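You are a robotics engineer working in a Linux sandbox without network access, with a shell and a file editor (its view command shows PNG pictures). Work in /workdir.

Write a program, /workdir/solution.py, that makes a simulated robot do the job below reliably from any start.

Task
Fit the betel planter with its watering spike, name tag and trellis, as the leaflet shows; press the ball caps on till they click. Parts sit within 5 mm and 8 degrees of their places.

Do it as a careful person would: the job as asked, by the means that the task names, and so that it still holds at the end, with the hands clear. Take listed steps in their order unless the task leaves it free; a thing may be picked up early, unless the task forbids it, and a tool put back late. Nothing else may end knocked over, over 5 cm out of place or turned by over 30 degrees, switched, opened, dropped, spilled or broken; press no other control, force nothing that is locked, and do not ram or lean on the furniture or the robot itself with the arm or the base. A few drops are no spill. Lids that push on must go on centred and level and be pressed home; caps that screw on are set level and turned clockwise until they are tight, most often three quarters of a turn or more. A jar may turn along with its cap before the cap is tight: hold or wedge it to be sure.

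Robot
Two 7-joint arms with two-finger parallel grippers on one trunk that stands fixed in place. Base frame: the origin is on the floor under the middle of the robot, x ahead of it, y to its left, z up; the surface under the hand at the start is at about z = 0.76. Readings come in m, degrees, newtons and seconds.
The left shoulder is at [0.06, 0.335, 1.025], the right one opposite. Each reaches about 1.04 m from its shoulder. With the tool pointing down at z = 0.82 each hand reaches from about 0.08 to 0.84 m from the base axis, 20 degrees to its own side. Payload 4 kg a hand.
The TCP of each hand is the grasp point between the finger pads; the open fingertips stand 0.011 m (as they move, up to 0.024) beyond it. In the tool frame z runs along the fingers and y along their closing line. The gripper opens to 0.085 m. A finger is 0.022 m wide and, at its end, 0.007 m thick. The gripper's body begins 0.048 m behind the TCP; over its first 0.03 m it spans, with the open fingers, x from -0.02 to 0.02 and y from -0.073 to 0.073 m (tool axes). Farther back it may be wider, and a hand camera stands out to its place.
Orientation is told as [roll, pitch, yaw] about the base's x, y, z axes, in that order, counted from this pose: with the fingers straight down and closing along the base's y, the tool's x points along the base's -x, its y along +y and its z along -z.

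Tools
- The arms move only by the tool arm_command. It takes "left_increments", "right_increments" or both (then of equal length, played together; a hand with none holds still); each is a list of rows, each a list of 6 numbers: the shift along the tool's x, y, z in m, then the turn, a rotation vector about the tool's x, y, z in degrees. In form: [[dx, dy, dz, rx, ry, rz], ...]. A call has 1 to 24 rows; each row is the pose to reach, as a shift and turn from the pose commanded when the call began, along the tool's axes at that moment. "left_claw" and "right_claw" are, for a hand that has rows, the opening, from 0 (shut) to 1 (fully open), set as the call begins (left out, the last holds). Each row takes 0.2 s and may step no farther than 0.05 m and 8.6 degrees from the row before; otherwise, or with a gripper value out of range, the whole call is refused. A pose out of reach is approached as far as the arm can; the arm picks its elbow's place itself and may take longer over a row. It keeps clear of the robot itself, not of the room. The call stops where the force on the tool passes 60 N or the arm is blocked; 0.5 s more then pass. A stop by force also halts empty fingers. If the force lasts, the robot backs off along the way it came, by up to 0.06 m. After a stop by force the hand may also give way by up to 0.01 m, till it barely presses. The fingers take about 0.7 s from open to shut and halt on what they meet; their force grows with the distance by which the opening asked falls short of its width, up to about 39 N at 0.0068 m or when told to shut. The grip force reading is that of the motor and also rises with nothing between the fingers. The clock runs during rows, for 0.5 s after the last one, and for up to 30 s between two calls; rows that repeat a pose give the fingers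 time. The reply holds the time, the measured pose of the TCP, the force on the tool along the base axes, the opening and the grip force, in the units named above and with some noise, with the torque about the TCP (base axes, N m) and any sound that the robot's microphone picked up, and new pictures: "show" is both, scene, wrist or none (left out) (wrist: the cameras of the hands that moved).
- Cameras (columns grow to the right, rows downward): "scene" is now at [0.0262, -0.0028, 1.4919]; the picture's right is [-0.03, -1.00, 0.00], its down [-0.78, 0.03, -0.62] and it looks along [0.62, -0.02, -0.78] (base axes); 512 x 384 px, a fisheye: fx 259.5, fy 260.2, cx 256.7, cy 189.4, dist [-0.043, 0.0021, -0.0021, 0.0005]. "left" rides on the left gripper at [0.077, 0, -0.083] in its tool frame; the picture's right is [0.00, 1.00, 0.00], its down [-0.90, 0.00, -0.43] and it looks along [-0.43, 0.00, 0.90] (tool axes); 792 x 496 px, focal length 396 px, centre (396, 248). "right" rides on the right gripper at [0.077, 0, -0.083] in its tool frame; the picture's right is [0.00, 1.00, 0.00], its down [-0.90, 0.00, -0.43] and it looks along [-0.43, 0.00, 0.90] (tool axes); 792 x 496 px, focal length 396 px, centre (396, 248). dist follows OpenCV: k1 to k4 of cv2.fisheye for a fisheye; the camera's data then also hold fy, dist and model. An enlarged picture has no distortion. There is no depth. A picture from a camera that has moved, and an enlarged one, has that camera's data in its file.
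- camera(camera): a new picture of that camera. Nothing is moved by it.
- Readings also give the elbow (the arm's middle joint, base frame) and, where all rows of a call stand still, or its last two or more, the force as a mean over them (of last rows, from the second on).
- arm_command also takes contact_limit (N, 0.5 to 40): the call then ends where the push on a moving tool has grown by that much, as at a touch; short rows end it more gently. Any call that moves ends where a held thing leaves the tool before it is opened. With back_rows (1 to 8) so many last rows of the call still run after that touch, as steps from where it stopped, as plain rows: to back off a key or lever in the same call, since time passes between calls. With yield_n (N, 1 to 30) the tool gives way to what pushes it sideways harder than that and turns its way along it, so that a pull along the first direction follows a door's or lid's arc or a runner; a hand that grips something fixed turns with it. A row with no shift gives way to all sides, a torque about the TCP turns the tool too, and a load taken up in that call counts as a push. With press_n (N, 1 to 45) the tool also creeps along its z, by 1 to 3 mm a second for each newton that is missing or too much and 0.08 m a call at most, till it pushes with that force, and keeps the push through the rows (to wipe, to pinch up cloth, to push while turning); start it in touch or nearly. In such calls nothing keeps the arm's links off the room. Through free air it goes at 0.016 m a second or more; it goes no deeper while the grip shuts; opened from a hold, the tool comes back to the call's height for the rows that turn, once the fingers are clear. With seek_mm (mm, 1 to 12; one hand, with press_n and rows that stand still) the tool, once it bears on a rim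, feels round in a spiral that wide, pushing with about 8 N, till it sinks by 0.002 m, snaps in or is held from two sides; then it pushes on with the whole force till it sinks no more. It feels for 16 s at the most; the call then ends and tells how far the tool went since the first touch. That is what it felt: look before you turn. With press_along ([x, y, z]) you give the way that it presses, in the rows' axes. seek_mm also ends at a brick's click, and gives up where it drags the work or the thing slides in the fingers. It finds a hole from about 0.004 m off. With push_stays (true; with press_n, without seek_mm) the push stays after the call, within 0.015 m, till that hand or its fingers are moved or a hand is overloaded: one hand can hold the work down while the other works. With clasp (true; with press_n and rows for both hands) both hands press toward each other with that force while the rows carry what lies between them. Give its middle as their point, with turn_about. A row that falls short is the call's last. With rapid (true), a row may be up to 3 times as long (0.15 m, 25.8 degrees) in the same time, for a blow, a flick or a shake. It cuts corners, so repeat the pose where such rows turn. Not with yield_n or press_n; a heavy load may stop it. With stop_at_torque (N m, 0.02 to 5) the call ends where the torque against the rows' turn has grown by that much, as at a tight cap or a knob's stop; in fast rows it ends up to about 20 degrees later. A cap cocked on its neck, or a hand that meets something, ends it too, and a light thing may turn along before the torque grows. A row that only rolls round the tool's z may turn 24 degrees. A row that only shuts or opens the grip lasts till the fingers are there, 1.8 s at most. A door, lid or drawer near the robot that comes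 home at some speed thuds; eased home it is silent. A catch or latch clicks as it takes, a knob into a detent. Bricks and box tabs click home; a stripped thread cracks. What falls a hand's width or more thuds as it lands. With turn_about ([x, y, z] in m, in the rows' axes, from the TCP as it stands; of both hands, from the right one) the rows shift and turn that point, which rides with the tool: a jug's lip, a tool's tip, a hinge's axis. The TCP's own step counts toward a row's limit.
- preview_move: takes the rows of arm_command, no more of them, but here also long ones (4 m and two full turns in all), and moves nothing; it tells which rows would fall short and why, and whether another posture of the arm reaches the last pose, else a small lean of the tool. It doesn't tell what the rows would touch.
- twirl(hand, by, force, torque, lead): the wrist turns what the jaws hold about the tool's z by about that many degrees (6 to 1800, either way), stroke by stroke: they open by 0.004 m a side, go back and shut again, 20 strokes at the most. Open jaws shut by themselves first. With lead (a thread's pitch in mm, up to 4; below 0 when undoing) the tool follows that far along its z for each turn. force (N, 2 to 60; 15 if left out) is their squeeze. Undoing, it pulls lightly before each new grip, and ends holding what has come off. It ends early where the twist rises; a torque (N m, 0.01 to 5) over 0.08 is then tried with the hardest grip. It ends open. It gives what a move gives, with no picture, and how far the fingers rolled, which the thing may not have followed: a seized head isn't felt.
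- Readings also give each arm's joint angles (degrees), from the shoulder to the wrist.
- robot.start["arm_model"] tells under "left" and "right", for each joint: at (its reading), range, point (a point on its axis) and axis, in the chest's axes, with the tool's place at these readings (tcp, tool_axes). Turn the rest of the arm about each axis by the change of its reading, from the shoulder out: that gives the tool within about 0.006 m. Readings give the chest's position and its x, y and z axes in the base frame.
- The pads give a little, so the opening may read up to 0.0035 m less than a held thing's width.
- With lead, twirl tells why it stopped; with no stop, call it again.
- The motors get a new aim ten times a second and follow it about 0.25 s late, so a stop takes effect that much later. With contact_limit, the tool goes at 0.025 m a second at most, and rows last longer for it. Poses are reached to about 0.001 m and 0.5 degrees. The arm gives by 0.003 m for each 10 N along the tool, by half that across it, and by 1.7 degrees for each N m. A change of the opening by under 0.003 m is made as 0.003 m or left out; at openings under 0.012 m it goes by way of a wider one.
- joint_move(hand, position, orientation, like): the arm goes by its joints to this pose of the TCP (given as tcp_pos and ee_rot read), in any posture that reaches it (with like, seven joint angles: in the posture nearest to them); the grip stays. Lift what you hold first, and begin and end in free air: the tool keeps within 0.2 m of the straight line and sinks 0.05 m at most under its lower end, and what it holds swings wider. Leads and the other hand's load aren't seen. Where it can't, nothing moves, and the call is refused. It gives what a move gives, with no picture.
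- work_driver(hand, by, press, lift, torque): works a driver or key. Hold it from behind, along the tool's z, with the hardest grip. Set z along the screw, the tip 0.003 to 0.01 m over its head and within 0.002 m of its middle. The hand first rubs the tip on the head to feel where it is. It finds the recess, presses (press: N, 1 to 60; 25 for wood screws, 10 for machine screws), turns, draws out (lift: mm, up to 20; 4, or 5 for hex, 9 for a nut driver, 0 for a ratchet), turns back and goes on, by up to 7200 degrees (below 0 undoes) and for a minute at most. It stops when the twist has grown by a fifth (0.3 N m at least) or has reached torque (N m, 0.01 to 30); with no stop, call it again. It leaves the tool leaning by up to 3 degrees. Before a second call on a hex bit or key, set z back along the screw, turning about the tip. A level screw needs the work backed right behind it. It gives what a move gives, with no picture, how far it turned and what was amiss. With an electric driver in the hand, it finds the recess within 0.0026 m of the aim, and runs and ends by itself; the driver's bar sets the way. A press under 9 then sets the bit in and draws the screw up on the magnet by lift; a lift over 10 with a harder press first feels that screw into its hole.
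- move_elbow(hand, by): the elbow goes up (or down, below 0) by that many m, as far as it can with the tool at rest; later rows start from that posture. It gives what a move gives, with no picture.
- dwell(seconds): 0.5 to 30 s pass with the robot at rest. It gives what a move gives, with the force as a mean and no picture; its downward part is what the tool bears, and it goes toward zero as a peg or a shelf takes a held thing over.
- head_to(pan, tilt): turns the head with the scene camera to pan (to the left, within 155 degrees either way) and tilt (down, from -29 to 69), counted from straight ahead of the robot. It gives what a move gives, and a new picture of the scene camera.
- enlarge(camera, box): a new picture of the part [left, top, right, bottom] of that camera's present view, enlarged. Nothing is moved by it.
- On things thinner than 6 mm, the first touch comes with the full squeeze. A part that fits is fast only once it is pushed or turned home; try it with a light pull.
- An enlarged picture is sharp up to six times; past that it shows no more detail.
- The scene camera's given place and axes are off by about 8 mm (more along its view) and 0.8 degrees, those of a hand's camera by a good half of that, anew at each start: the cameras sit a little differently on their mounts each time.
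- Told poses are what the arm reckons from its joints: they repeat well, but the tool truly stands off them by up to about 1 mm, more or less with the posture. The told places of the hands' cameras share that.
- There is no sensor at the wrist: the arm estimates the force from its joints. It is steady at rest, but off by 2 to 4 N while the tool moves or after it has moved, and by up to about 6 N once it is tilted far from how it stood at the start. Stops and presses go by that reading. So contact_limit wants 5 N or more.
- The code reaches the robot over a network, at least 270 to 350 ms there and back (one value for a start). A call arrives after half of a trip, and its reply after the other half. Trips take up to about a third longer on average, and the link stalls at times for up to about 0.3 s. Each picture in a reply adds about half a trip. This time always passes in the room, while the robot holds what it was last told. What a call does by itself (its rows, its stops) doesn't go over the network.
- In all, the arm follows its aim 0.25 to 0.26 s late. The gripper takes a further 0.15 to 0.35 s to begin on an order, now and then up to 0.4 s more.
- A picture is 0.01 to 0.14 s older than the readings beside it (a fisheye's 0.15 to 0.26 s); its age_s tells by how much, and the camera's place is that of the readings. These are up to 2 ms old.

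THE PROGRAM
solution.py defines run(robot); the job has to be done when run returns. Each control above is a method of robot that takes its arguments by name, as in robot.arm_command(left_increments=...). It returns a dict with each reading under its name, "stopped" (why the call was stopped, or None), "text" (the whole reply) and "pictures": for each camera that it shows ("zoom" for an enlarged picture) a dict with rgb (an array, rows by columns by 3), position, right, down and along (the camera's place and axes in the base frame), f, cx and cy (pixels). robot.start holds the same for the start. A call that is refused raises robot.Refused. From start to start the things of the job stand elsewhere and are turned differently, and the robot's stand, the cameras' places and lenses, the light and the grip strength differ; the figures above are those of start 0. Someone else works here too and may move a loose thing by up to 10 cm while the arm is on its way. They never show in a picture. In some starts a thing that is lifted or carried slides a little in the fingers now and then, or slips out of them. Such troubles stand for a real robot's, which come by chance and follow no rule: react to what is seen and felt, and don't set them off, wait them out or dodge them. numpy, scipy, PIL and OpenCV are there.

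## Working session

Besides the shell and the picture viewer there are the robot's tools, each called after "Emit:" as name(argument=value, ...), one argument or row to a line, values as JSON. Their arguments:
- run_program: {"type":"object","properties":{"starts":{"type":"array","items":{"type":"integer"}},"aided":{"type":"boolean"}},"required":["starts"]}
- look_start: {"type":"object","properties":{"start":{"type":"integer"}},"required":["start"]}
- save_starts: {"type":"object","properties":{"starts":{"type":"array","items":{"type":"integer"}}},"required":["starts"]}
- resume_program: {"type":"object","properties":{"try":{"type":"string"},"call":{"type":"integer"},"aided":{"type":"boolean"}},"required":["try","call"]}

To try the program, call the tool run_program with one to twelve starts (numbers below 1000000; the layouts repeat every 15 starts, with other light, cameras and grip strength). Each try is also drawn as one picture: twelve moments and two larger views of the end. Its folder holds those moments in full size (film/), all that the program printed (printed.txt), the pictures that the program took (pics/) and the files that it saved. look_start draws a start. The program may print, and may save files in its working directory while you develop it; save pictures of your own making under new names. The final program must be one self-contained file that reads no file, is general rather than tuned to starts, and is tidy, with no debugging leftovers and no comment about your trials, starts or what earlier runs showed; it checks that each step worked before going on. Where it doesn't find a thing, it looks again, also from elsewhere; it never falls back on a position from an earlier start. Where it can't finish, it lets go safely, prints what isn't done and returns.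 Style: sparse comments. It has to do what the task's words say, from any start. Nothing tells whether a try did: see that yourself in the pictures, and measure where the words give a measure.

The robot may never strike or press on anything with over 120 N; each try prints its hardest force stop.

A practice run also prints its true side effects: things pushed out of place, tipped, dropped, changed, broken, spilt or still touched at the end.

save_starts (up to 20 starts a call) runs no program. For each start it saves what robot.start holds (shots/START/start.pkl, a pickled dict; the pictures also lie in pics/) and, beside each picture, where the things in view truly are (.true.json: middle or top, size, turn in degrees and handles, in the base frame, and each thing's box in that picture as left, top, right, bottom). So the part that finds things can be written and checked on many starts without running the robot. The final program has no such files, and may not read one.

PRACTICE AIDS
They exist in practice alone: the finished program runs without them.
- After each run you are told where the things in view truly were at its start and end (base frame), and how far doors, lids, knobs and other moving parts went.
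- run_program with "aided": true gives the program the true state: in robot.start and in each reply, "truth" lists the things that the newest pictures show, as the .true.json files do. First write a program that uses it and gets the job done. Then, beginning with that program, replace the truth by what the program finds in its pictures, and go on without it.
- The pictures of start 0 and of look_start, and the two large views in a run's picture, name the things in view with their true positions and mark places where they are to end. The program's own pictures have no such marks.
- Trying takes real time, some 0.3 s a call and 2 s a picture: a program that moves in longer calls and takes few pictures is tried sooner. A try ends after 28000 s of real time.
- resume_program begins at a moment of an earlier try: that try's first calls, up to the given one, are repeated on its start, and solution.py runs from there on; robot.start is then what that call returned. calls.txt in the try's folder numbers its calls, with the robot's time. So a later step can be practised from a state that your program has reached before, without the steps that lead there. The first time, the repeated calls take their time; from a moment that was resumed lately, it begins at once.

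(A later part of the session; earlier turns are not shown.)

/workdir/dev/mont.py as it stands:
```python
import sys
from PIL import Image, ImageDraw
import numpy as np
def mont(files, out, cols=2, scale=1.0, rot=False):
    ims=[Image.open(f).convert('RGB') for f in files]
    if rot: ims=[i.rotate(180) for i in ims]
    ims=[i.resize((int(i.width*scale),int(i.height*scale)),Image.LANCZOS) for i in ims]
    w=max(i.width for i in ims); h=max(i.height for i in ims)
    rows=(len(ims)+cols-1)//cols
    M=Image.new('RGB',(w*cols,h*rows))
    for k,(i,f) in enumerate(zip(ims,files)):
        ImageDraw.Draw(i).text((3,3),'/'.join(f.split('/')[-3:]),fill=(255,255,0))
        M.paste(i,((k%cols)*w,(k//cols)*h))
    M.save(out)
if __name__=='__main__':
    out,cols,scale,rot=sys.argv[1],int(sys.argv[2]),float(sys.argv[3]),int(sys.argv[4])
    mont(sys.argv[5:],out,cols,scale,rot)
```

Emit:
run_program(
  starts=[1048,1049,1050,1051,1052,1053,1054,1055,1056,1057,1058,1059],
  aided=false,
)

```text
start 1048: the program ran to its end; ended at 653 s after 356 calls; force stops 0; side effects: none; picture: runs/058_start1048/film.png
truly, at the start (base frame, m): betel planter middle [0.654, 0.159, 0.854], turned -20.0 degrees; long cane middle [0.69, 0.551, 0.839], turned -83.0 degrees; rung middle [0.536, -0.174, 0.782], turned -88.0 degrees; short cane middle [0.6, 0.54, 0.812], turned -83.0 degrees; long cane middle [0.7, 0.466, 0.839], turned -83.0 degrees; rung middle [0.596, -0.171, 0.782], turned -88.0 degrees; short cane middle [0.61, 0.455, 0.812], turned -83.0 degrees; watering spike middle [0.707, -0.144, 0.802], turned -22.0 degrees; name tag middle [0.673, -0.228, 0.807], turned -88.0 degrees; ball cap middle [0.492, 0.526, 0.775], turned -176.0 degrees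; ball cap middle [0.579, 0.332, 0.78], turned 106.0 degrees; cane board middle [0.64, 0.459, 0.775], turned -83.0 degrees; rung board middle [0.606, -0.171, 0.782], turned -88.0 degrees
truly, at the end (base frame, m): betel planter middle [0.654, 0.159, 0.854], turned -20.0 degrees; long cane middle [0.584, 0.184, 0.921], turned -118.0 degrees; rung middle [0.654, 0.158, 1.042], turned -19.0 degrees; short cane middle [0.584, 0.184, 1.012], turned -148.0 degrees; long cane middle [0.725, 0.134, 0.921], turned -132.0 degrees; rung middle [0.654, 0.158, 0.964], turned -20.0 degrees; short cane middle [0.725, 0.134, 1.012], turned -88.0 degrees; watering spike middle [0.611, 0.143, 0.839], turned -12.0 degrees; name tag middle [0.675, 0.115, 0.839], turned -20.0 degrees; ball cap middle [0.584, 0.184, 1.062], turned -162.0 degrees; ball cap middle [0.725, 0.134, 1.062], turned 173.0 degrees

start 1049: the program ran to its end; ended at 663 s after 355 calls; force stops 0; side effects: none; picture: runs/058_start1049/film.png
truly, at the start (base frame, m): betel planter middle [0.657, 0.154, 0.854], turned -93.0 degrees; long cane middle [0.693, 0.562, 0.839], turned -97.0 degrees; rung middle [0.577, -0.156, 0.782], turned -97.0 degrees; short cane middle [0.603, 0.573, 0.812], turned -97.0 degrees; long cane middle [0.682, 0.477, 0.839], turned -97.0 degrees; rung middle [0.636, -0.164, 0.782], turned -97.0 degrees; short cane middle [0.592, 0.489, 0.812], turned -97.0 degrees; watering spike middle [0.737, -0.265, 0.802], turned 156.0 degrees; name tag middle [0.703, -0.232, 0.807], turned -97.0 degrees; ball cap middle [0.734, 0.319, 0.771], turned 40.0 degrees; ball cap middle [0.602, 0.407, 0.78], turned -147.0 degrees; cane board middle [0.622, 0.485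, 0.775], turned -97.0 degrees
truly, at the end (base frame, m): betel planter middle [0.657, 0.154, 0.854], turned -93.0 degrees; long cane middle [0.652, 0.079, 0.921], turned -176.0 degrees; rung middle [0.657, 0.154, 1.042], turned -93.0 degrees; short cane middle [0.652, 0.079, 1.012], turned -177.0 degrees; long cane middle [0.661, 0.228, 0.921], turned -129.0 degrees; rung middle [0.658, 0.153, 0.964], turned -93.0 degrees; short cane middle [0.662, 0.228, 1.013], turned -139.0 degrees; watering spike middle [0.629, 0.192, 0.839], turned -162.0 degrees; name tag middle [0.621, 0.122, 0.839], turned -93.0 degrees; ball cap middle [0.662, 0.228, 1.062], turned -156.0 degrees; ball cap middle [0.652, 0.079, 1.062], turned 142.0 degrees

start 1050: the program ran to its end; ended at 703 s after 373 calls; force stops 0; side effects: none; picture: runs/058_start1050/film.png
truly, at the start (base frame, m): betel planter middle [0.612, -0.053, 0.854], turned -61.0 degrees; long cane middle [0.615, 0.346, 0.839], turned -91.0 degrees; rung middle [0.525, -0.373, 0.782], turned -86.0 degrees; short cane middle [0.525, 0.348, 0.812], turned -91.0 degrees; long cane middle [0.613, 0.261, 0.839], turned -91.0 degrees; rung middle [0.585, -0.369, 0.782], turned -86.0 degrees; short cane middle [0.523, 0.263, 0.812], turned -91.0 degrees; watering spike middle [0.45, -0.431, 0.794], turned 64.0 degrees; ball cap middle [0.567, 0.162, 0.78], turned 145.0 degrees; ball cap middle [0.479, 0.41, 0.78], turned -30.0 degrees; cane board middle [0.553, 0.263, 0.775], turned -91.0 degrees; rung board middle [0.595, -0.368, 0.782], turned -86.0 degrees
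truly, at the end (base frame, m): betel planter middle [0.612, -0.053, 0.854], turned -61.0 degrees; long cane middle [0.576, 0.012, 0.921], turned -152.0 degrees; rung middle [0.613, -0.053, 1.042], turned -61.0 degrees; short cane middle [0.576, 0.012, 1.013], turned -167.0 degrees; long cane middle [0.649, -0.118, 0.921], turned -152.0 degrees; rung middle [0.612, -0.054, 0.964], turned -60.0 degrees; short cane middle [0.649, -0.118, 1.013], turned -76.0 degrees; watering spike middle [0.569, -0.037, 0.839], turned 63.0 degrees; name tag middle [0.6, -0.099, 0.839], turned -61.0 degrees; ball cap middle [0.649, -0.118, 1.062], turned 151.0 degrees; ball cap middle [0.576, 0.012, 1.062], turned 125.0 degrees

start 1051: the program ran to its end; ended at 903 s after 465 calls; force stops 0; side effects: none; picture: runs/058_start1051/film.png
truly, at the start (base frame, m): betel planter middle [0.651, 0.049, 0.854], turned 134.0 degrees; long cane middle [0.63, 0.435, 0.839], turned -90.0 degrees; rung middle [0.487, -0.271, 0.782], turned -88.0 degrees; short cane middle [0.54, 0.435, 0.812], turned -90.0 degrees; long cane middle [0.63, 0.35, 0.839], turned -90.0 degrees; rung middle [0.547, -0.268, 0.782], turned -88.0 degrees; short cane middle [0.54, 0.35, 0.812], turned -90.0 degrees; watering spike middle [0.685, -0.31, 0.794], turned 21.0 degrees; name tag middle [0.625, -0.325, 0.807], turned -88.0 degrees; ball cap middle [0.703, 0.298, 0.775], turned -10.0 degrees; ball cap middle [0.633, 0.498, 0.78], turned -157.0 degrees; cane board middle [0.57, 0.35, 0.775], turned -90.0 degrees; rung board middle [0.557, -0.268, 0.782], turned -88.0 degrees
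truly, at the end (base frame, m): betel planter middle [0.651, 0.049, 0.854], turned 134.0 degrees; long cane middle [0.599, 0.103, 0.921], turned -176.0 degrees; rung middle [0.651, 0.049, 1.042], turned -45.0 degrees; short cane middle [0.599, 0.103, 1.013], turned -91.0 degrees; long cane middle [0.703, -0.005, 0.921], turned -151.0 degrees; rung middle [0.652, 0.049, 0.964], turned -46.0 degrees; short cane middle [0.703, -0.005, 1.013], turned 164.0 degrees; watering spike middle [0.697, 0.045, 0.839], turned 4.0 degrees; name tag middle [0.652, 0.097, 0.839], turned -46.0 degrees; ball cap middle [0.599, 0.103, 1.062], turned 147.0 degrees; ball cap middle [0.703, -0.005, 1.062], turned 144.0 degrees

start 1052: the program ran to its end; ended at 620 s after 185 calls; force stops 0; side effects: none; picture: runs/058_start1052/film.png
truly, at the start (base frame, m): betel planter middle [0.707, 0.144, 0.854], turned -68.0 degrees; long cane middle [0.735, 0.538, 0.839], turned -91.0 degrees; rung middle [0.611, -0.179, 0.782], turned -85.0 degrees; short cane middle [0.645, 0.54, 0.812], turned -91.0 degrees; long cane middle [0.733, 0.453, 0.839], turned -91.0 degrees; rung middle [0.671, -0.174, 0.782], turned -85.0 degrees; short cane middle [0.643, 0.455, 0.812], turned -91.0 degrees; watering spike middle [0.816, -0.09, 0.774], turned -76.0 degrees; name tag middle [0.751, -0.228, 0.807], turned -85.0 degrees; ball cap middle [0.625, 0.586, 0.78], turned 93.0 degrees; ball cap middle [0.846, 0.31, 0.772], turned -139.0 degrees; rung board middle [0.681, -0.173, 0.782], turned -85.0 degrees
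truly, at the end (base frame, m): betel planter middle [0.707, 0.144, 0.854], turned -68.0 degrees; long cane middle [0.736, 0.074, 0.922], turned -159.0 degrees; rung middle [0.611, -0.18, 0.782], turned -85.0 degrees; short cane middle [0.645, 0.54, 0.812], turned -91.0 degrees; long cane middle [0.672, 0.361, 0.777], turned -90.0 degrees; rung middle [0.671, -0.174, 0.782], turned -85.0 degrees; short cane middle [0.643, 0.455, 0.812], turned -91.0 degrees; watering spike middle [0.666, 0.167, 0.839], turned -55.0 degrees; name tag middle [0.689, 0.099, 0.839], turned -68.0 degrees
Not finished: the planter is not where it was. Not fitted: long cane, rung, short cane, short cane, rung, cap, cap.

start 1053: the program ran to its end; ended at 677 s after 359 calls; force stops 0; side effects: none; picture: runs/058_start1053/film.png
truly, at the start (base frame, m): betel planter middle [0.764, 0.032, 0.854], turned -17.0 degrees; long cane middle [0.721, 0.428, 0.839], turned -82.0 degrees; rung middle [0.62, -0.247, 0.782], turned -90.0 degrees; short cane middle [0.632, 0.416, 0.812], turned -82.0 degrees; long cane middle [0.733, 0.344, 0.839], turned -82.0 degrees; rung middle [0.68, -0.247, 0.782], turned -90.0 degrees; short cane middle [0.644, 0.332, 0.812], turned -82.0 degrees; watering spike middle [0.551, -0.198, 0.794], turned -85.0 degrees; name tag middle [0.755, -0.307, 0.807], turned -90.0 degrees; ball cap middle [0.713, 0.241, 0.78], turned -160.0 degrees; ball cap middle [0.609, 0.251, 0.78], turned -48.0 degrees; cane board middle [0.673, 0.336, 0.775], turned -82.0 degrees; rung board middle [0.69, -0.247, 0.782], turned -90.0 degrees
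truly, at the end (base frame, m): betel planter middle [0.764, 0.032, 0.854], turned -17.0 degrees; long cane middle [0.693, 0.054, 0.921], turned -79.0 degrees; rung middle [0.764, 0.032, 1.042], turned 163.0 degrees; short cane middle [0.693, 0.054, 1.013], turned -145.0 degrees; long cane middle [0.836, 0.01, 0.922], turned -111.0 degrees; rung middle [0.765, 0.031, 0.964], turned 163.0 degrees; short cane middle [0.837, 0.01, 1.013], turned -147.0 degrees; watering spike middle [0.722, 0.013, 0.839], turned -117.0 degrees; name tag middle [0.786, -0.011, 0.839], turned -17.0 degrees; ball cap middle [0.837, 0.01, 1.062], turned 140.0 degrees; ball cap middle [0.693, 0.054, 1.062], turned 81.0 degrees

start 1054: the program ran to its end; ended at 587 s after 192 calls; force stops 0; side effects: none; picture: runs/058_start1054/film.png
truly, at the start (base frame, m): betel planter middle [0.634, 0.058, 0.854], turned -150.0 degrees; long cane middle [0.716, 0.415, 0.839], turned -93.0 degrees; rung middle [0.552, -0.238, 0.782], turned -86.0 degrees; short cane middle [0.626, 0.419, 0.812], turned -93.0 degrees; long cane middle [0.712, 0.33, 0.839], turned -93.0 degrees; rung middle [0.612, -0.234, 0.782], turned -86.0 degrees; short cane middle [0.622, 0.334, 0.812], turned -93.0 degrees; watering spike middle [0.701, -0.358, 0.802], turned 140.0 degrees; name tag middle [0.69, -0.289, 0.807], turned -86.0 degrees; ball cap middle [0.574, 0.387, 0.78], turned 154.0 degrees; ball cap middle [0.579, 0.242, 0.78], turned 86.0 degrees; cane board middle [0.652, 0.333, 0.775], turned -93.0 degrees; rung board middle [0.622, -0.233, 0.782], turned -86.0 degrees
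truly, at the end (base frame, m): betel planter middle [0.635, 0.057, 0.854], turned -151.0 degrees; long cane middle [0.672, 0.236, 0.777], turned -60.0 degrees; rung middle [0.552, -0.238, 0.782], turned -87.0 degrees; short cane middle [0.626, 0.419, 0.812], turned -93.0 degrees; long cane middle [0.701, 0.093, 0.921], turned -123.0 degrees; rung middle [0.612, -0.234, 0.782], turned -87.0 degrees; short cane middle [0.622, 0.334, 0.812], turned -93.0 degrees; watering spike middle [0.651, 0.1, 0.839], turned 167.0 degrees
Not finished: the planter is not where it was. Not fitted: long cane, rung, short cane, short cane, rung, cap, cap.

start 1055: the program ran to its end; ended at 694 s after 369 calls; force stops 0; side effects: none; picture: runs/058_start1055/film.png
truly, at the start (base frame, m): betel planter middle [0.707, 0.107, 0.854], turned 34.0 degrees; long cane middle [0.662, 0.517, 0.839], turned -89.0 degrees; rung middle [0.548, -0.192, 0.782], turned -87.0 degrees; short cane middle [0.572, 0.515, 0.812], turned -89.0 degrees; long cane middle [0.664, 0.432, 0.839], turned -89.0 degrees; rung middle [0.608, -0.189, 0.782], turned -87.0 degrees; short cane middle [0.574, 0.43, 0.812], turned -89.0 degrees; watering spike middle [0.687, -0.092, 0.802], turned -156.0 degrees; name tag middle [0.686, -0.246, 0.807], turned -87.0 degrees; ball cap middle [0.609, 0.341, 0.78], turned -161.0 degrees; ball cap middle [0.621, 0.291, 0.78], turned -103.0 degrees; cane board middle [0.604, 0.431, 0.775], turned -89.0 degrees
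truly, at the end (base frame, m): betel planter middle [0.707, 0.107, 0.854], turned 34.0 degrees; long cane middle [0.645, 0.065, 0.921], turned -161.0 degrees; rung middle [0.708, 0.107, 1.042], turned -146.0 degrees; short cane middle [0.646, 0.066, 1.013], turned -85.0 degrees; long cane middle [0.769, 0.149, 0.921], turned -129.0 degrees; rung middle [0.707, 0.108, 0.964], turned -146.0 degrees; short cane middle [0.769, 0.149, 1.013], turned -130.0 degrees; watering spike middle [0.694, 0.061, 0.839], turned -152.0 degrees; ball cap middle [0.646, 0.066, 1.062], turned -6.0 degrees; ball cap middle [0.769, 0.149, 1.062], turned 121.0 degrees

start 1056: the program ran to its end; ended at 701 s after 367 calls; force stops 0; side effects: none; picture: runs/058_start1056/film.png
truly, at the start (base frame, m): betel planter middle [0.659, 0.16, 0.854], turned -16.0 degrees; long cane middle [0.672, 0.565, 0.839], turned -86.0 degrees; rung middle [0.577, -0.16, 0.782], turned -75.0 degrees; short cane middle [0.583, 0.559, 0.812], turned -86.0 degrees; long cane middle [0.678, 0.48, 0.839], turned -86.0 degrees; rung middle [0.635, -0.144, 0.782], turned -75.0 degrees; short cane middle [0.588, 0.474, 0.812], turned -86.0 degrees; watering spike middle [0.597, -0.007, 0.802], turned 102.0 degrees; name tag middle [0.723, -0.182, 0.807], turned -75.0 degrees; ball cap middle [0.677, 0.608, 0.78], turned -155.0 degrees; ball cap middle [0.637, 0.545, 0.78], turned 175.0 degrees; cane board middle [0.618, 0.476, 0.775], turned -86.0 degrees; rung board middle [0.645, -0.142, 0.782], turned -75.0 degrees
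truly, at the end (base frame, m): betel planter middle [0.659, 0.16, 0.854], turned -16.0 degrees; long cane middle [0.588, 0.181, 0.922], turned -148.0 degrees; rung middle [0.66, 0.16, 1.042], turned -17.0 degrees; short cane middle [0.588, 0.181, 1.013], turned -147.0 degrees; long cane middle [0.731, 0.139, 0.921], turned -133.0 degrees; rung middle [0.66, 0.16, 0.964], turned -16.0 degrees; short cane middle [0.732, 0.139, 1.013], turned -88.0 degrees; watering spike middle [0.616, 0.141, 0.839], turned 131.0 degrees; name tag middle [0.683, 0.118, 0.839], turned -16.0 degrees; ball cap middle [0.588, 0.181, 1.062], turned -167.0 degrees; ball cap middle [0.731, 0.139, 1.062], turned -178.0 degrees

start 1057: the program ran to its end; ended at 714 s after 379 calls; force stops 0; side effects: none; picture: runs/058_start1057/film.png
truly, at the start (base frame, m): betel planter middle [0.6, 0.056, 0.854], turned -139.0 degrees; long cane middle [0.662, 0.479, 0.839], turned -96.0 degrees; rung middle [0.486, -0.249, 0.782], turned -93.0 degrees; short cane middle [0.573, 0.489, 0.812], turned -96.0 degrees; long cane middle [0.653, 0.395, 0.839], turned -96.0 degrees; rung middle [0.546, -0.252, 0.782], turned -93.0 degrees; short cane middle [0.563, 0.405, 0.812], turned -96.0 degrees; watering spike middle [0.661, -0.208, 0.802], turned -112.0 degrees; name tag middle [0.618, -0.316, 0.807], turned -93.0 degrees; ball cap middle [0.552, 0.359, 0.78], turned 39.0 degrees; ball cap middle [0.439, 0.441, 0.771], turned 66.0 degrees; rung board middle [0.556, -0.252, 0.782], turned -93.0 degrees; cane board middle [0.593, 0.402, 0.775], turned -96.0 degrees
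truly, at the end (base frame, m): betel planter middle [0.6, 0.056, 0.854], turned -139.0 degrees; long cane middle [0.544, 0.007, 0.921], turned 161.0 degrees; rung middle [0.601, 0.056, 1.042], turned -138.0 degrees; short cane middle [0.545, 0.006, 1.013], turned -175.0 degrees; long cane middle [0.657, 0.106, 0.921], turned -143.0 degrees; rung middle [0.6, 0.056, 0.964], turned -139.0 degrees; short cane middle [0.658, 0.106, 1.013], turned -86.0 degrees; watering spike middle [0.609, 0.103, 0.839], turned -70.0 degrees; name tag middle [0.552, 0.059, 0.839], turned -139.0 degrees; ball cap middle [0.657, 0.106, 1.062], turned 70.0 degrees; ball cap middle [0.545, 0.006, 1.062], turned -57.0 degrees

start 1058: the program ran to its end; ended at 633 s after 345 calls; force stops 0; side effects: none; picture: runs/058_start1058/film.png
truly, at the start (base frame, m): betel planter middle [0.594, 0.002, 0.854], turned -35.0 degrees; long cane middle [0.628, 0.426, 0.839], turned -94.0 degrees; rung middle [0.488, -0.349, 0.782], turned -89.0 degrees; short cane middle [0.538, 0.432, 0.812], turned -94.0 degrees; long cane middle [0.622, 0.341, 0.839], turned -94.0 degrees; rung middle [0.548, -0.348, 0.782], turned -89.0 degrees; short cane middle [0.533, 0.347, 0.812], turned -94.0 degrees; watering spike middle [0.639, -0.236, 0.802], turned -152.0 degrees; name tag middle [0.624, -0.407, 0.807], turned -89.0 degrees; ball cap middle [0.637, 0.23, 0.78], turned 106.0 degrees; ball cap middle [0.494, 0.406, 0.78], turned -34.0 degrees; rung board middle [0.558, -0.348, 0.782], turned -89.0 degrees; cane board middle [0.563, 0.345, 0.775], turned -94.0 degrees
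truly, at the end (base frame, m): betel planter middle [0.594, 0.002, 0.854], turned -35.0 degrees; long cane middle [0.532, 0.044, 0.921], turned -173.0 degrees; rung middle [0.594, 0.001, 1.042], turned -35.0 degrees; short cane middle [0.532, 0.044, 1.012], turned -158.0 degrees; long cane middle [0.655, -0.041, 0.921], turned -143.0 degrees; rung middle [0.594, 0.0, 0.964], turned -35.0 degrees; short cane middle [0.655, -0.041, 1.012], turned -83.0 degrees; watering spike middle [0.548, -0.003, 0.839], turned -127.0 degrees; name tag middle [0.602, -0.046, 0.839], turned -35.0 degrees; ball cap middle [0.655, -0.041, 1.062], turned 154.0 degrees; ball cap middle [0.532, 0.044, 1.062], turned 60.0 degrees

start 1059: the program ran to its end; ended at 362 s after 124 calls; force stops 0; side effects: none; picture: runs/058_start1059/film.png
truly, at the start (base frame, m): betel planter middle [0.706, 0.054, 0.854], turned 0.0 degrees; long cane middle [0.676, 0.382, 0.839], turned -89.0 degrees; rung middle [0.56, -0.26, 0.782], turned -78.0 degrees; short cane middle [0.586, 0.381, 0.812], turned -89.0 degrees; long cane middle [0.677, 0.297, 0.839], turned -89.0 degrees; rung middle [0.618, -0.247, 0.782], turned -78.0 degrees; short cane middle [0.587, 0.296, 0.812], turned -89.0 degrees; watering spike middle [0.689, -0.371, 0.802], turned 7.0 degrees; name tag middle [0.704, -0.29, 0.807], turned -78.0 degrees; ball cap middle [0.755, 0.492, 0.771], turned 120.0 degrees; ball cap middle [0.72, 0.347, 0.78], turned -59.0 degrees; rung board middle [0.628, -0.245, 0.782], turned -78.0 degrees
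truly, at the end (base frame, m): betel planter middle [0.706, 0.054, 0.854], turned 0.0 degrees; long cane middle [0.676, 0.382, 0.839], turned -89.0 degrees; rung middle [0.56, -0.26, 0.782], turned -78.0 degrees; short cane middle [0.586, 0.381, 0.812], turned -89.0 degrees; long cane middle [0.677, 0.297, 0.839], turned -89.0 degrees; rung middle [0.619, -0.247, 0.782], turned -78.0 degrees; short cane middle [0.587, 0.296, 0.812], turned -89.0 degrees; watering spike middle [0.67, 0.025, 0.839], turned 133.0 degrees; name tag middle [0.742, -0.056, 0.762], turned 26.0 degrees; ball cap middle [0.72, 0.347, 0.78], turned -59.0 degrees
Not finished: the tag cannot be reached. Not fitted: tag, long cane, long cane, rung, short cane, short cane, rung, cap, cap.
```

```bash
cd /workdir; for n in 1052 1054 1059; do echo == $n; cat runs/058_start$n/printed.txt; ls runs/058_start$n; ls runs/058_start$n/pics/*.png | xargs -n1 basename | tr '\n' ' '; echo; done; sed -n 85,185p runs/058_start1052/calls.txt | tr '\n' ';' | cut -c1-4000
```

```text
== 1052
Not finished: the planter is not where it was. Not fitted: long cane, rung, short cane, short cane, rung, cap, cap.
calls.txt
film
film.png
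pics
printed.txt
solution.py
000_left.png 000_right.png 000_scene.png 009_left.png 012_left.png 016_left.png 020_left.png 024_left.png 033_right.png 035_right.png 039_right.png 043_right.png 047_right.png 051_right.png 054_right.png 056_right.png 067_right.png 070_right.png 072_right.png 078_right.png 085_right.png 088_right.png 090_right.png 097_right.png 099_right.png 108_right.png 110_right.png 112_right.png 121_left.png 124_left.png 126_left.png 134_left.png 136_left.png 140_left.png 144_left.png 147_left.png 149_left.png 156_left.png 158_left.png 160_left.png 165_left.png 172_left.png 174_left.png 176_left.png 185_left.png 188_left.png 191_left.png 194_left.png 197_left.png 200_left.png 202_left.png 205_left.png 207_left.png 210_left.png 212_left.png 215_left.png 
== 1054
Not finished: the planter is not where it was. Not fitted: long cane, rung, short cane, short cane, rung, cap, cap.
calls.txt
film
film.png
pics
printed.txt
solution.py
000_left.png 000_right.png 000_scene.png 012_left.png 015_left.png 019_left.png 023_left.png 027_left.png 036_right.png 039_right.png 043_right.png 047_right.png 051_right.png 055_right.png 057_right.png 060_right.png 070_right.png 072_right.png 078_right.png 084_right.png 086_right.png 089_right.png 097_right.png 099_right.png 118_right.png 120_right.png 122_right.png 132_left.png 134_left.png 136_left.png 142_left.png 144_left.png 146_left.png 152_left.png 157_left.png 159_left.png 162_left.png 171_left.png 174_left.png 177_left.png 181_left.png 183_left.png 185_left.png 194_left.png 197_left.png 200_left.png 203_left.png 206_left.png 209_left.png 211_left.png 214_left.png 216_left.png 219_left.png 221_left.png 
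== 1059
Not finished: the tag cannot be reached. Not fitted: tag, long cane, long cane, rung, short cane, short cane, rung, cap, cap.
calls.txt
film
film.png
pics
printed.txt
solution.py
000_left.png 000_right.png 000_scene.png 009_left.png 012_left.png 016_left.png 020_left.png 024_left.png 033_right.png 036_right.png 040_right.png 044_right.png 048_right.png 052_right.png 054_right.png 057_right.png 063_right.png 067_right.png 070_right.png 075_right.png 078_right.png 080_right.png 089_right.png 091_right.png 093_right.png 099_right.png 105_right.png 108_right.png 110_right.png 119_right.png 123_right.png 125_right.png 130_right.png 135_right.png 139_right.png 145_right.png 148_right.png 150_right.png 
85 191.1 s arm_command;86 191.4 s camera;87 192.9 s joint_move;88 193.2 s camera;89 194.9 s arm_command;90 195.2 s camera;91 197.9 s joint_move;92 199.8 s joint_move;93 201.9 s joint_move;94 203.8 s joint_move;95 205.6 s arm_command;96 207.8 s joint_move;97 209.7 s joint_move;98 210.0 s camera;99 211.7 s arm_command;100 212.0 s camera;101 213.8 s arm_command;102 214.1 s camera;103 217.5 s arm_command;104 219.1 s arm_command;105 220.9 s arm_command;106 223.0 s joint_move;107 224.8 s arm_command;108 229.1 s joint_move;109 229.4 s camera;110 233.2 s joint_move;111 233.5 s camera;112 236.0 s joint_move;113 238.3 s joint_move;114 238.6 s camera;115 243.8 s arm_command;116 246.1 s joint_move;117 248.3 s joint_move;118 248.6 s camera;119 250.4 s arm_command;120 250.7 s camera;121 252.5 s arm_command;122 252.8 s camera;123 256.2 s arm_command;124 257.8 s arm_command;125 259.7 s arm_command;126 262.1 s joint_move;127 264.2 s joint_move;128 264.4 s camera;129 266.4 s arm_command;130 266.7 s camera;131 268.6 s arm_command;132 268.9 s camera;133 270.1 s arm_command;134 272.9 s arm_command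;135 274.2 s arm_command;136 275.9 s arm_command;137 276.1 s camera;138 307.7 s arm_command;139 310.5 s joint_move;140 313.3 s joint_move;141 316.1 s joint_move;142 316.4 s camera;143 318.2 s arm_command;144 318.5 s camera;145 320.3 s arm_command;146 320.6 s camera;147 323.8 s arm_command;148 325.2 s arm_command;149 327.0 s arm_command;150 329.7 s joint_move;151 331.4 s joint_move;152 333.1 s joint_move;153 334.4 s joint_move;154 334.6 s camera;155 359.1 s joint_move;156 359.4 s camera;157 384.6 s joint_move;158 384.9 s camera;159 410.4 s joint_move;160 410.7 s camera;161 435.3 s joint_move;162 435.6 s camera;163 458.6 s joint_move;164 458.9 s camera;165 482.1 s joint_move;166 482.4 s camera;167 506.1 s joint_move;168 506.4 s camera;169 528.7 s joint_move;170 529.0 s camera;171 551.1 s joint_move;172 551.4 s camera;173 573.8 s joint_move;174 574.1 s camera;175 594.9 s joint_move;176 595.2 s camera;177 598.8 s joint_move;178 600.9 s joint_move;179 603.5 s joint_move;180 606.0 s arm_command;181 607.3 s arm_command;182 608.9 s arm_command;183 612.6 s joint_move;184 616.4 s joint_move;185 620.1 s joint_move;
```

View /workdir/runs/058_start1052/film.png

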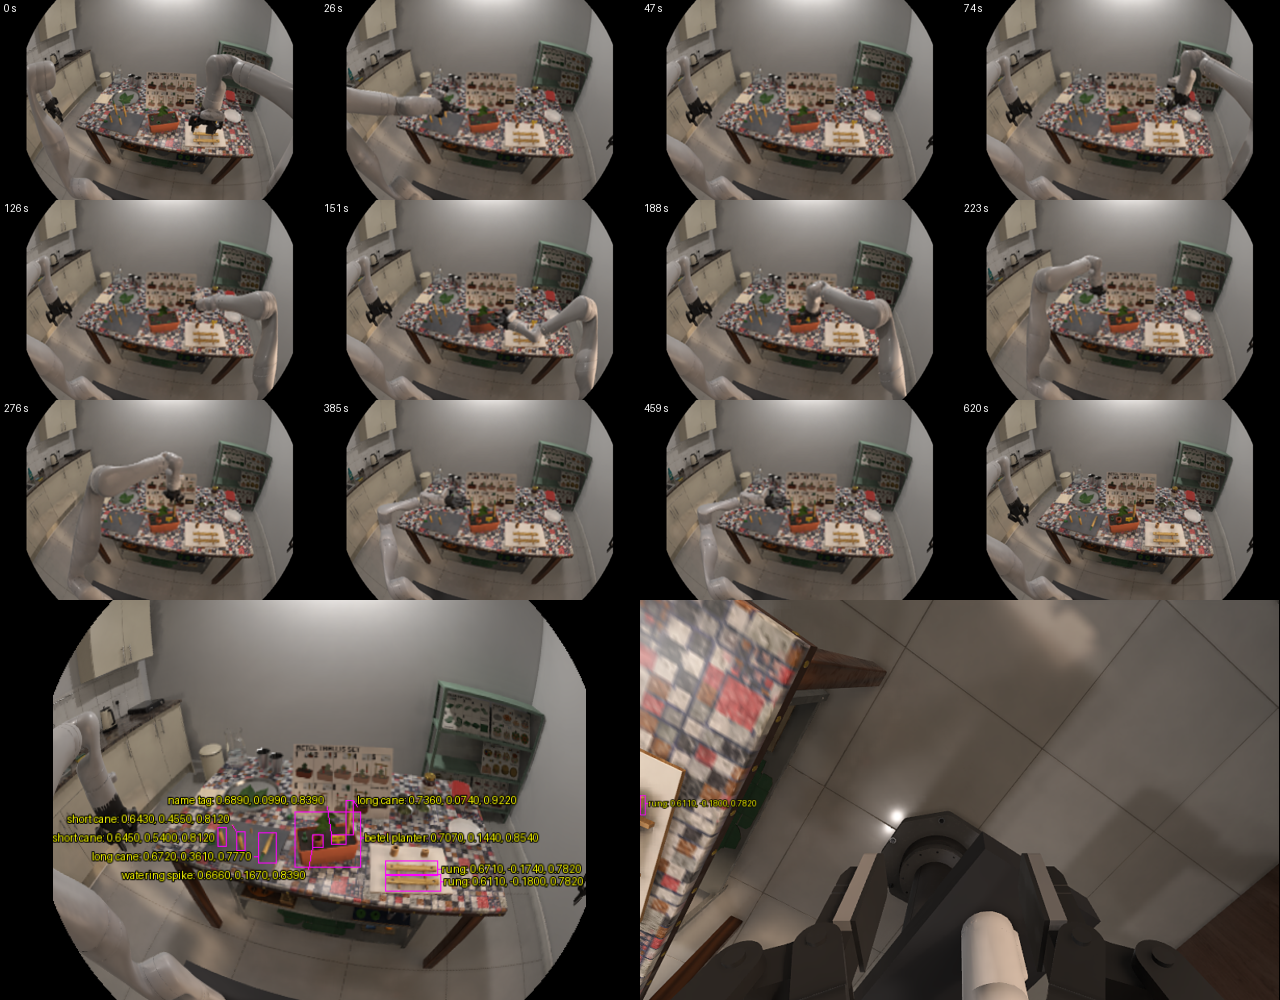

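```bash
cd /workdir && python dev/mont.py /tmp/s.png 2 0.8 0 runs/058_start1052/pics/{176,185,188,215}_left.png runs/058_start1054/pics/{185,194,197,221}_left.png; sed -n 140,192p runs/058_start1054/calls.txt | tr '\n' ';'
```

```text
140 298.2 s joint_move;141 298.6 s camera;142 301.1 s joint_move;143 303.5 s joint_move;144 303.9 s camera;145 307.2 s joint_move;146 310.3 s joint_move;147 310.6 s camera;148 314.6 s arm_command;149 317.6 s joint_move;150 318.0 s camera;151 319.8 s arm_command;152 320.1 s camera;153 322.1 s arm_command;154 322.5 s camera;155 326.0 s arm_command;156 327.7 s arm_command;157 329.6 s arm_command;158 332.6 s joint_move;159 334.7 s joint_move;160 336.7 s joint_move;161 339.1 s joint_move;162 339.5 s camera;163 361.5 s joint_move;164 361.9 s camera;165 383.4 s joint_move;166 383.8 s camera;167 404.9 s joint_move;168 405.3 s camera;169 428.7 s joint_move;170 429.1 s camera;171 452.0 s joint_move;172 452.4 s camera;173 474.3 s joint_move;174 474.6 s camera;175 496.4 s joint_move;176 496.8 s camera;177 517.2 s joint_move;178 517.5 s camera;179 538.3 s joint_move;180 538.7 s camera;181 560.1 s joint_move;182 560.6 s camera;183 568.1 s joint_move;184 570.0 s joint_move;185 572.0 s joint_move;186 574.3 s joint_move;187 576.7 s arm_command;188 578.2 s arm_command;189 579.8 s arm_command;190 582.6 s joint_move;191 584.7 s joint_move;192 586.6 s joint_move;
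```

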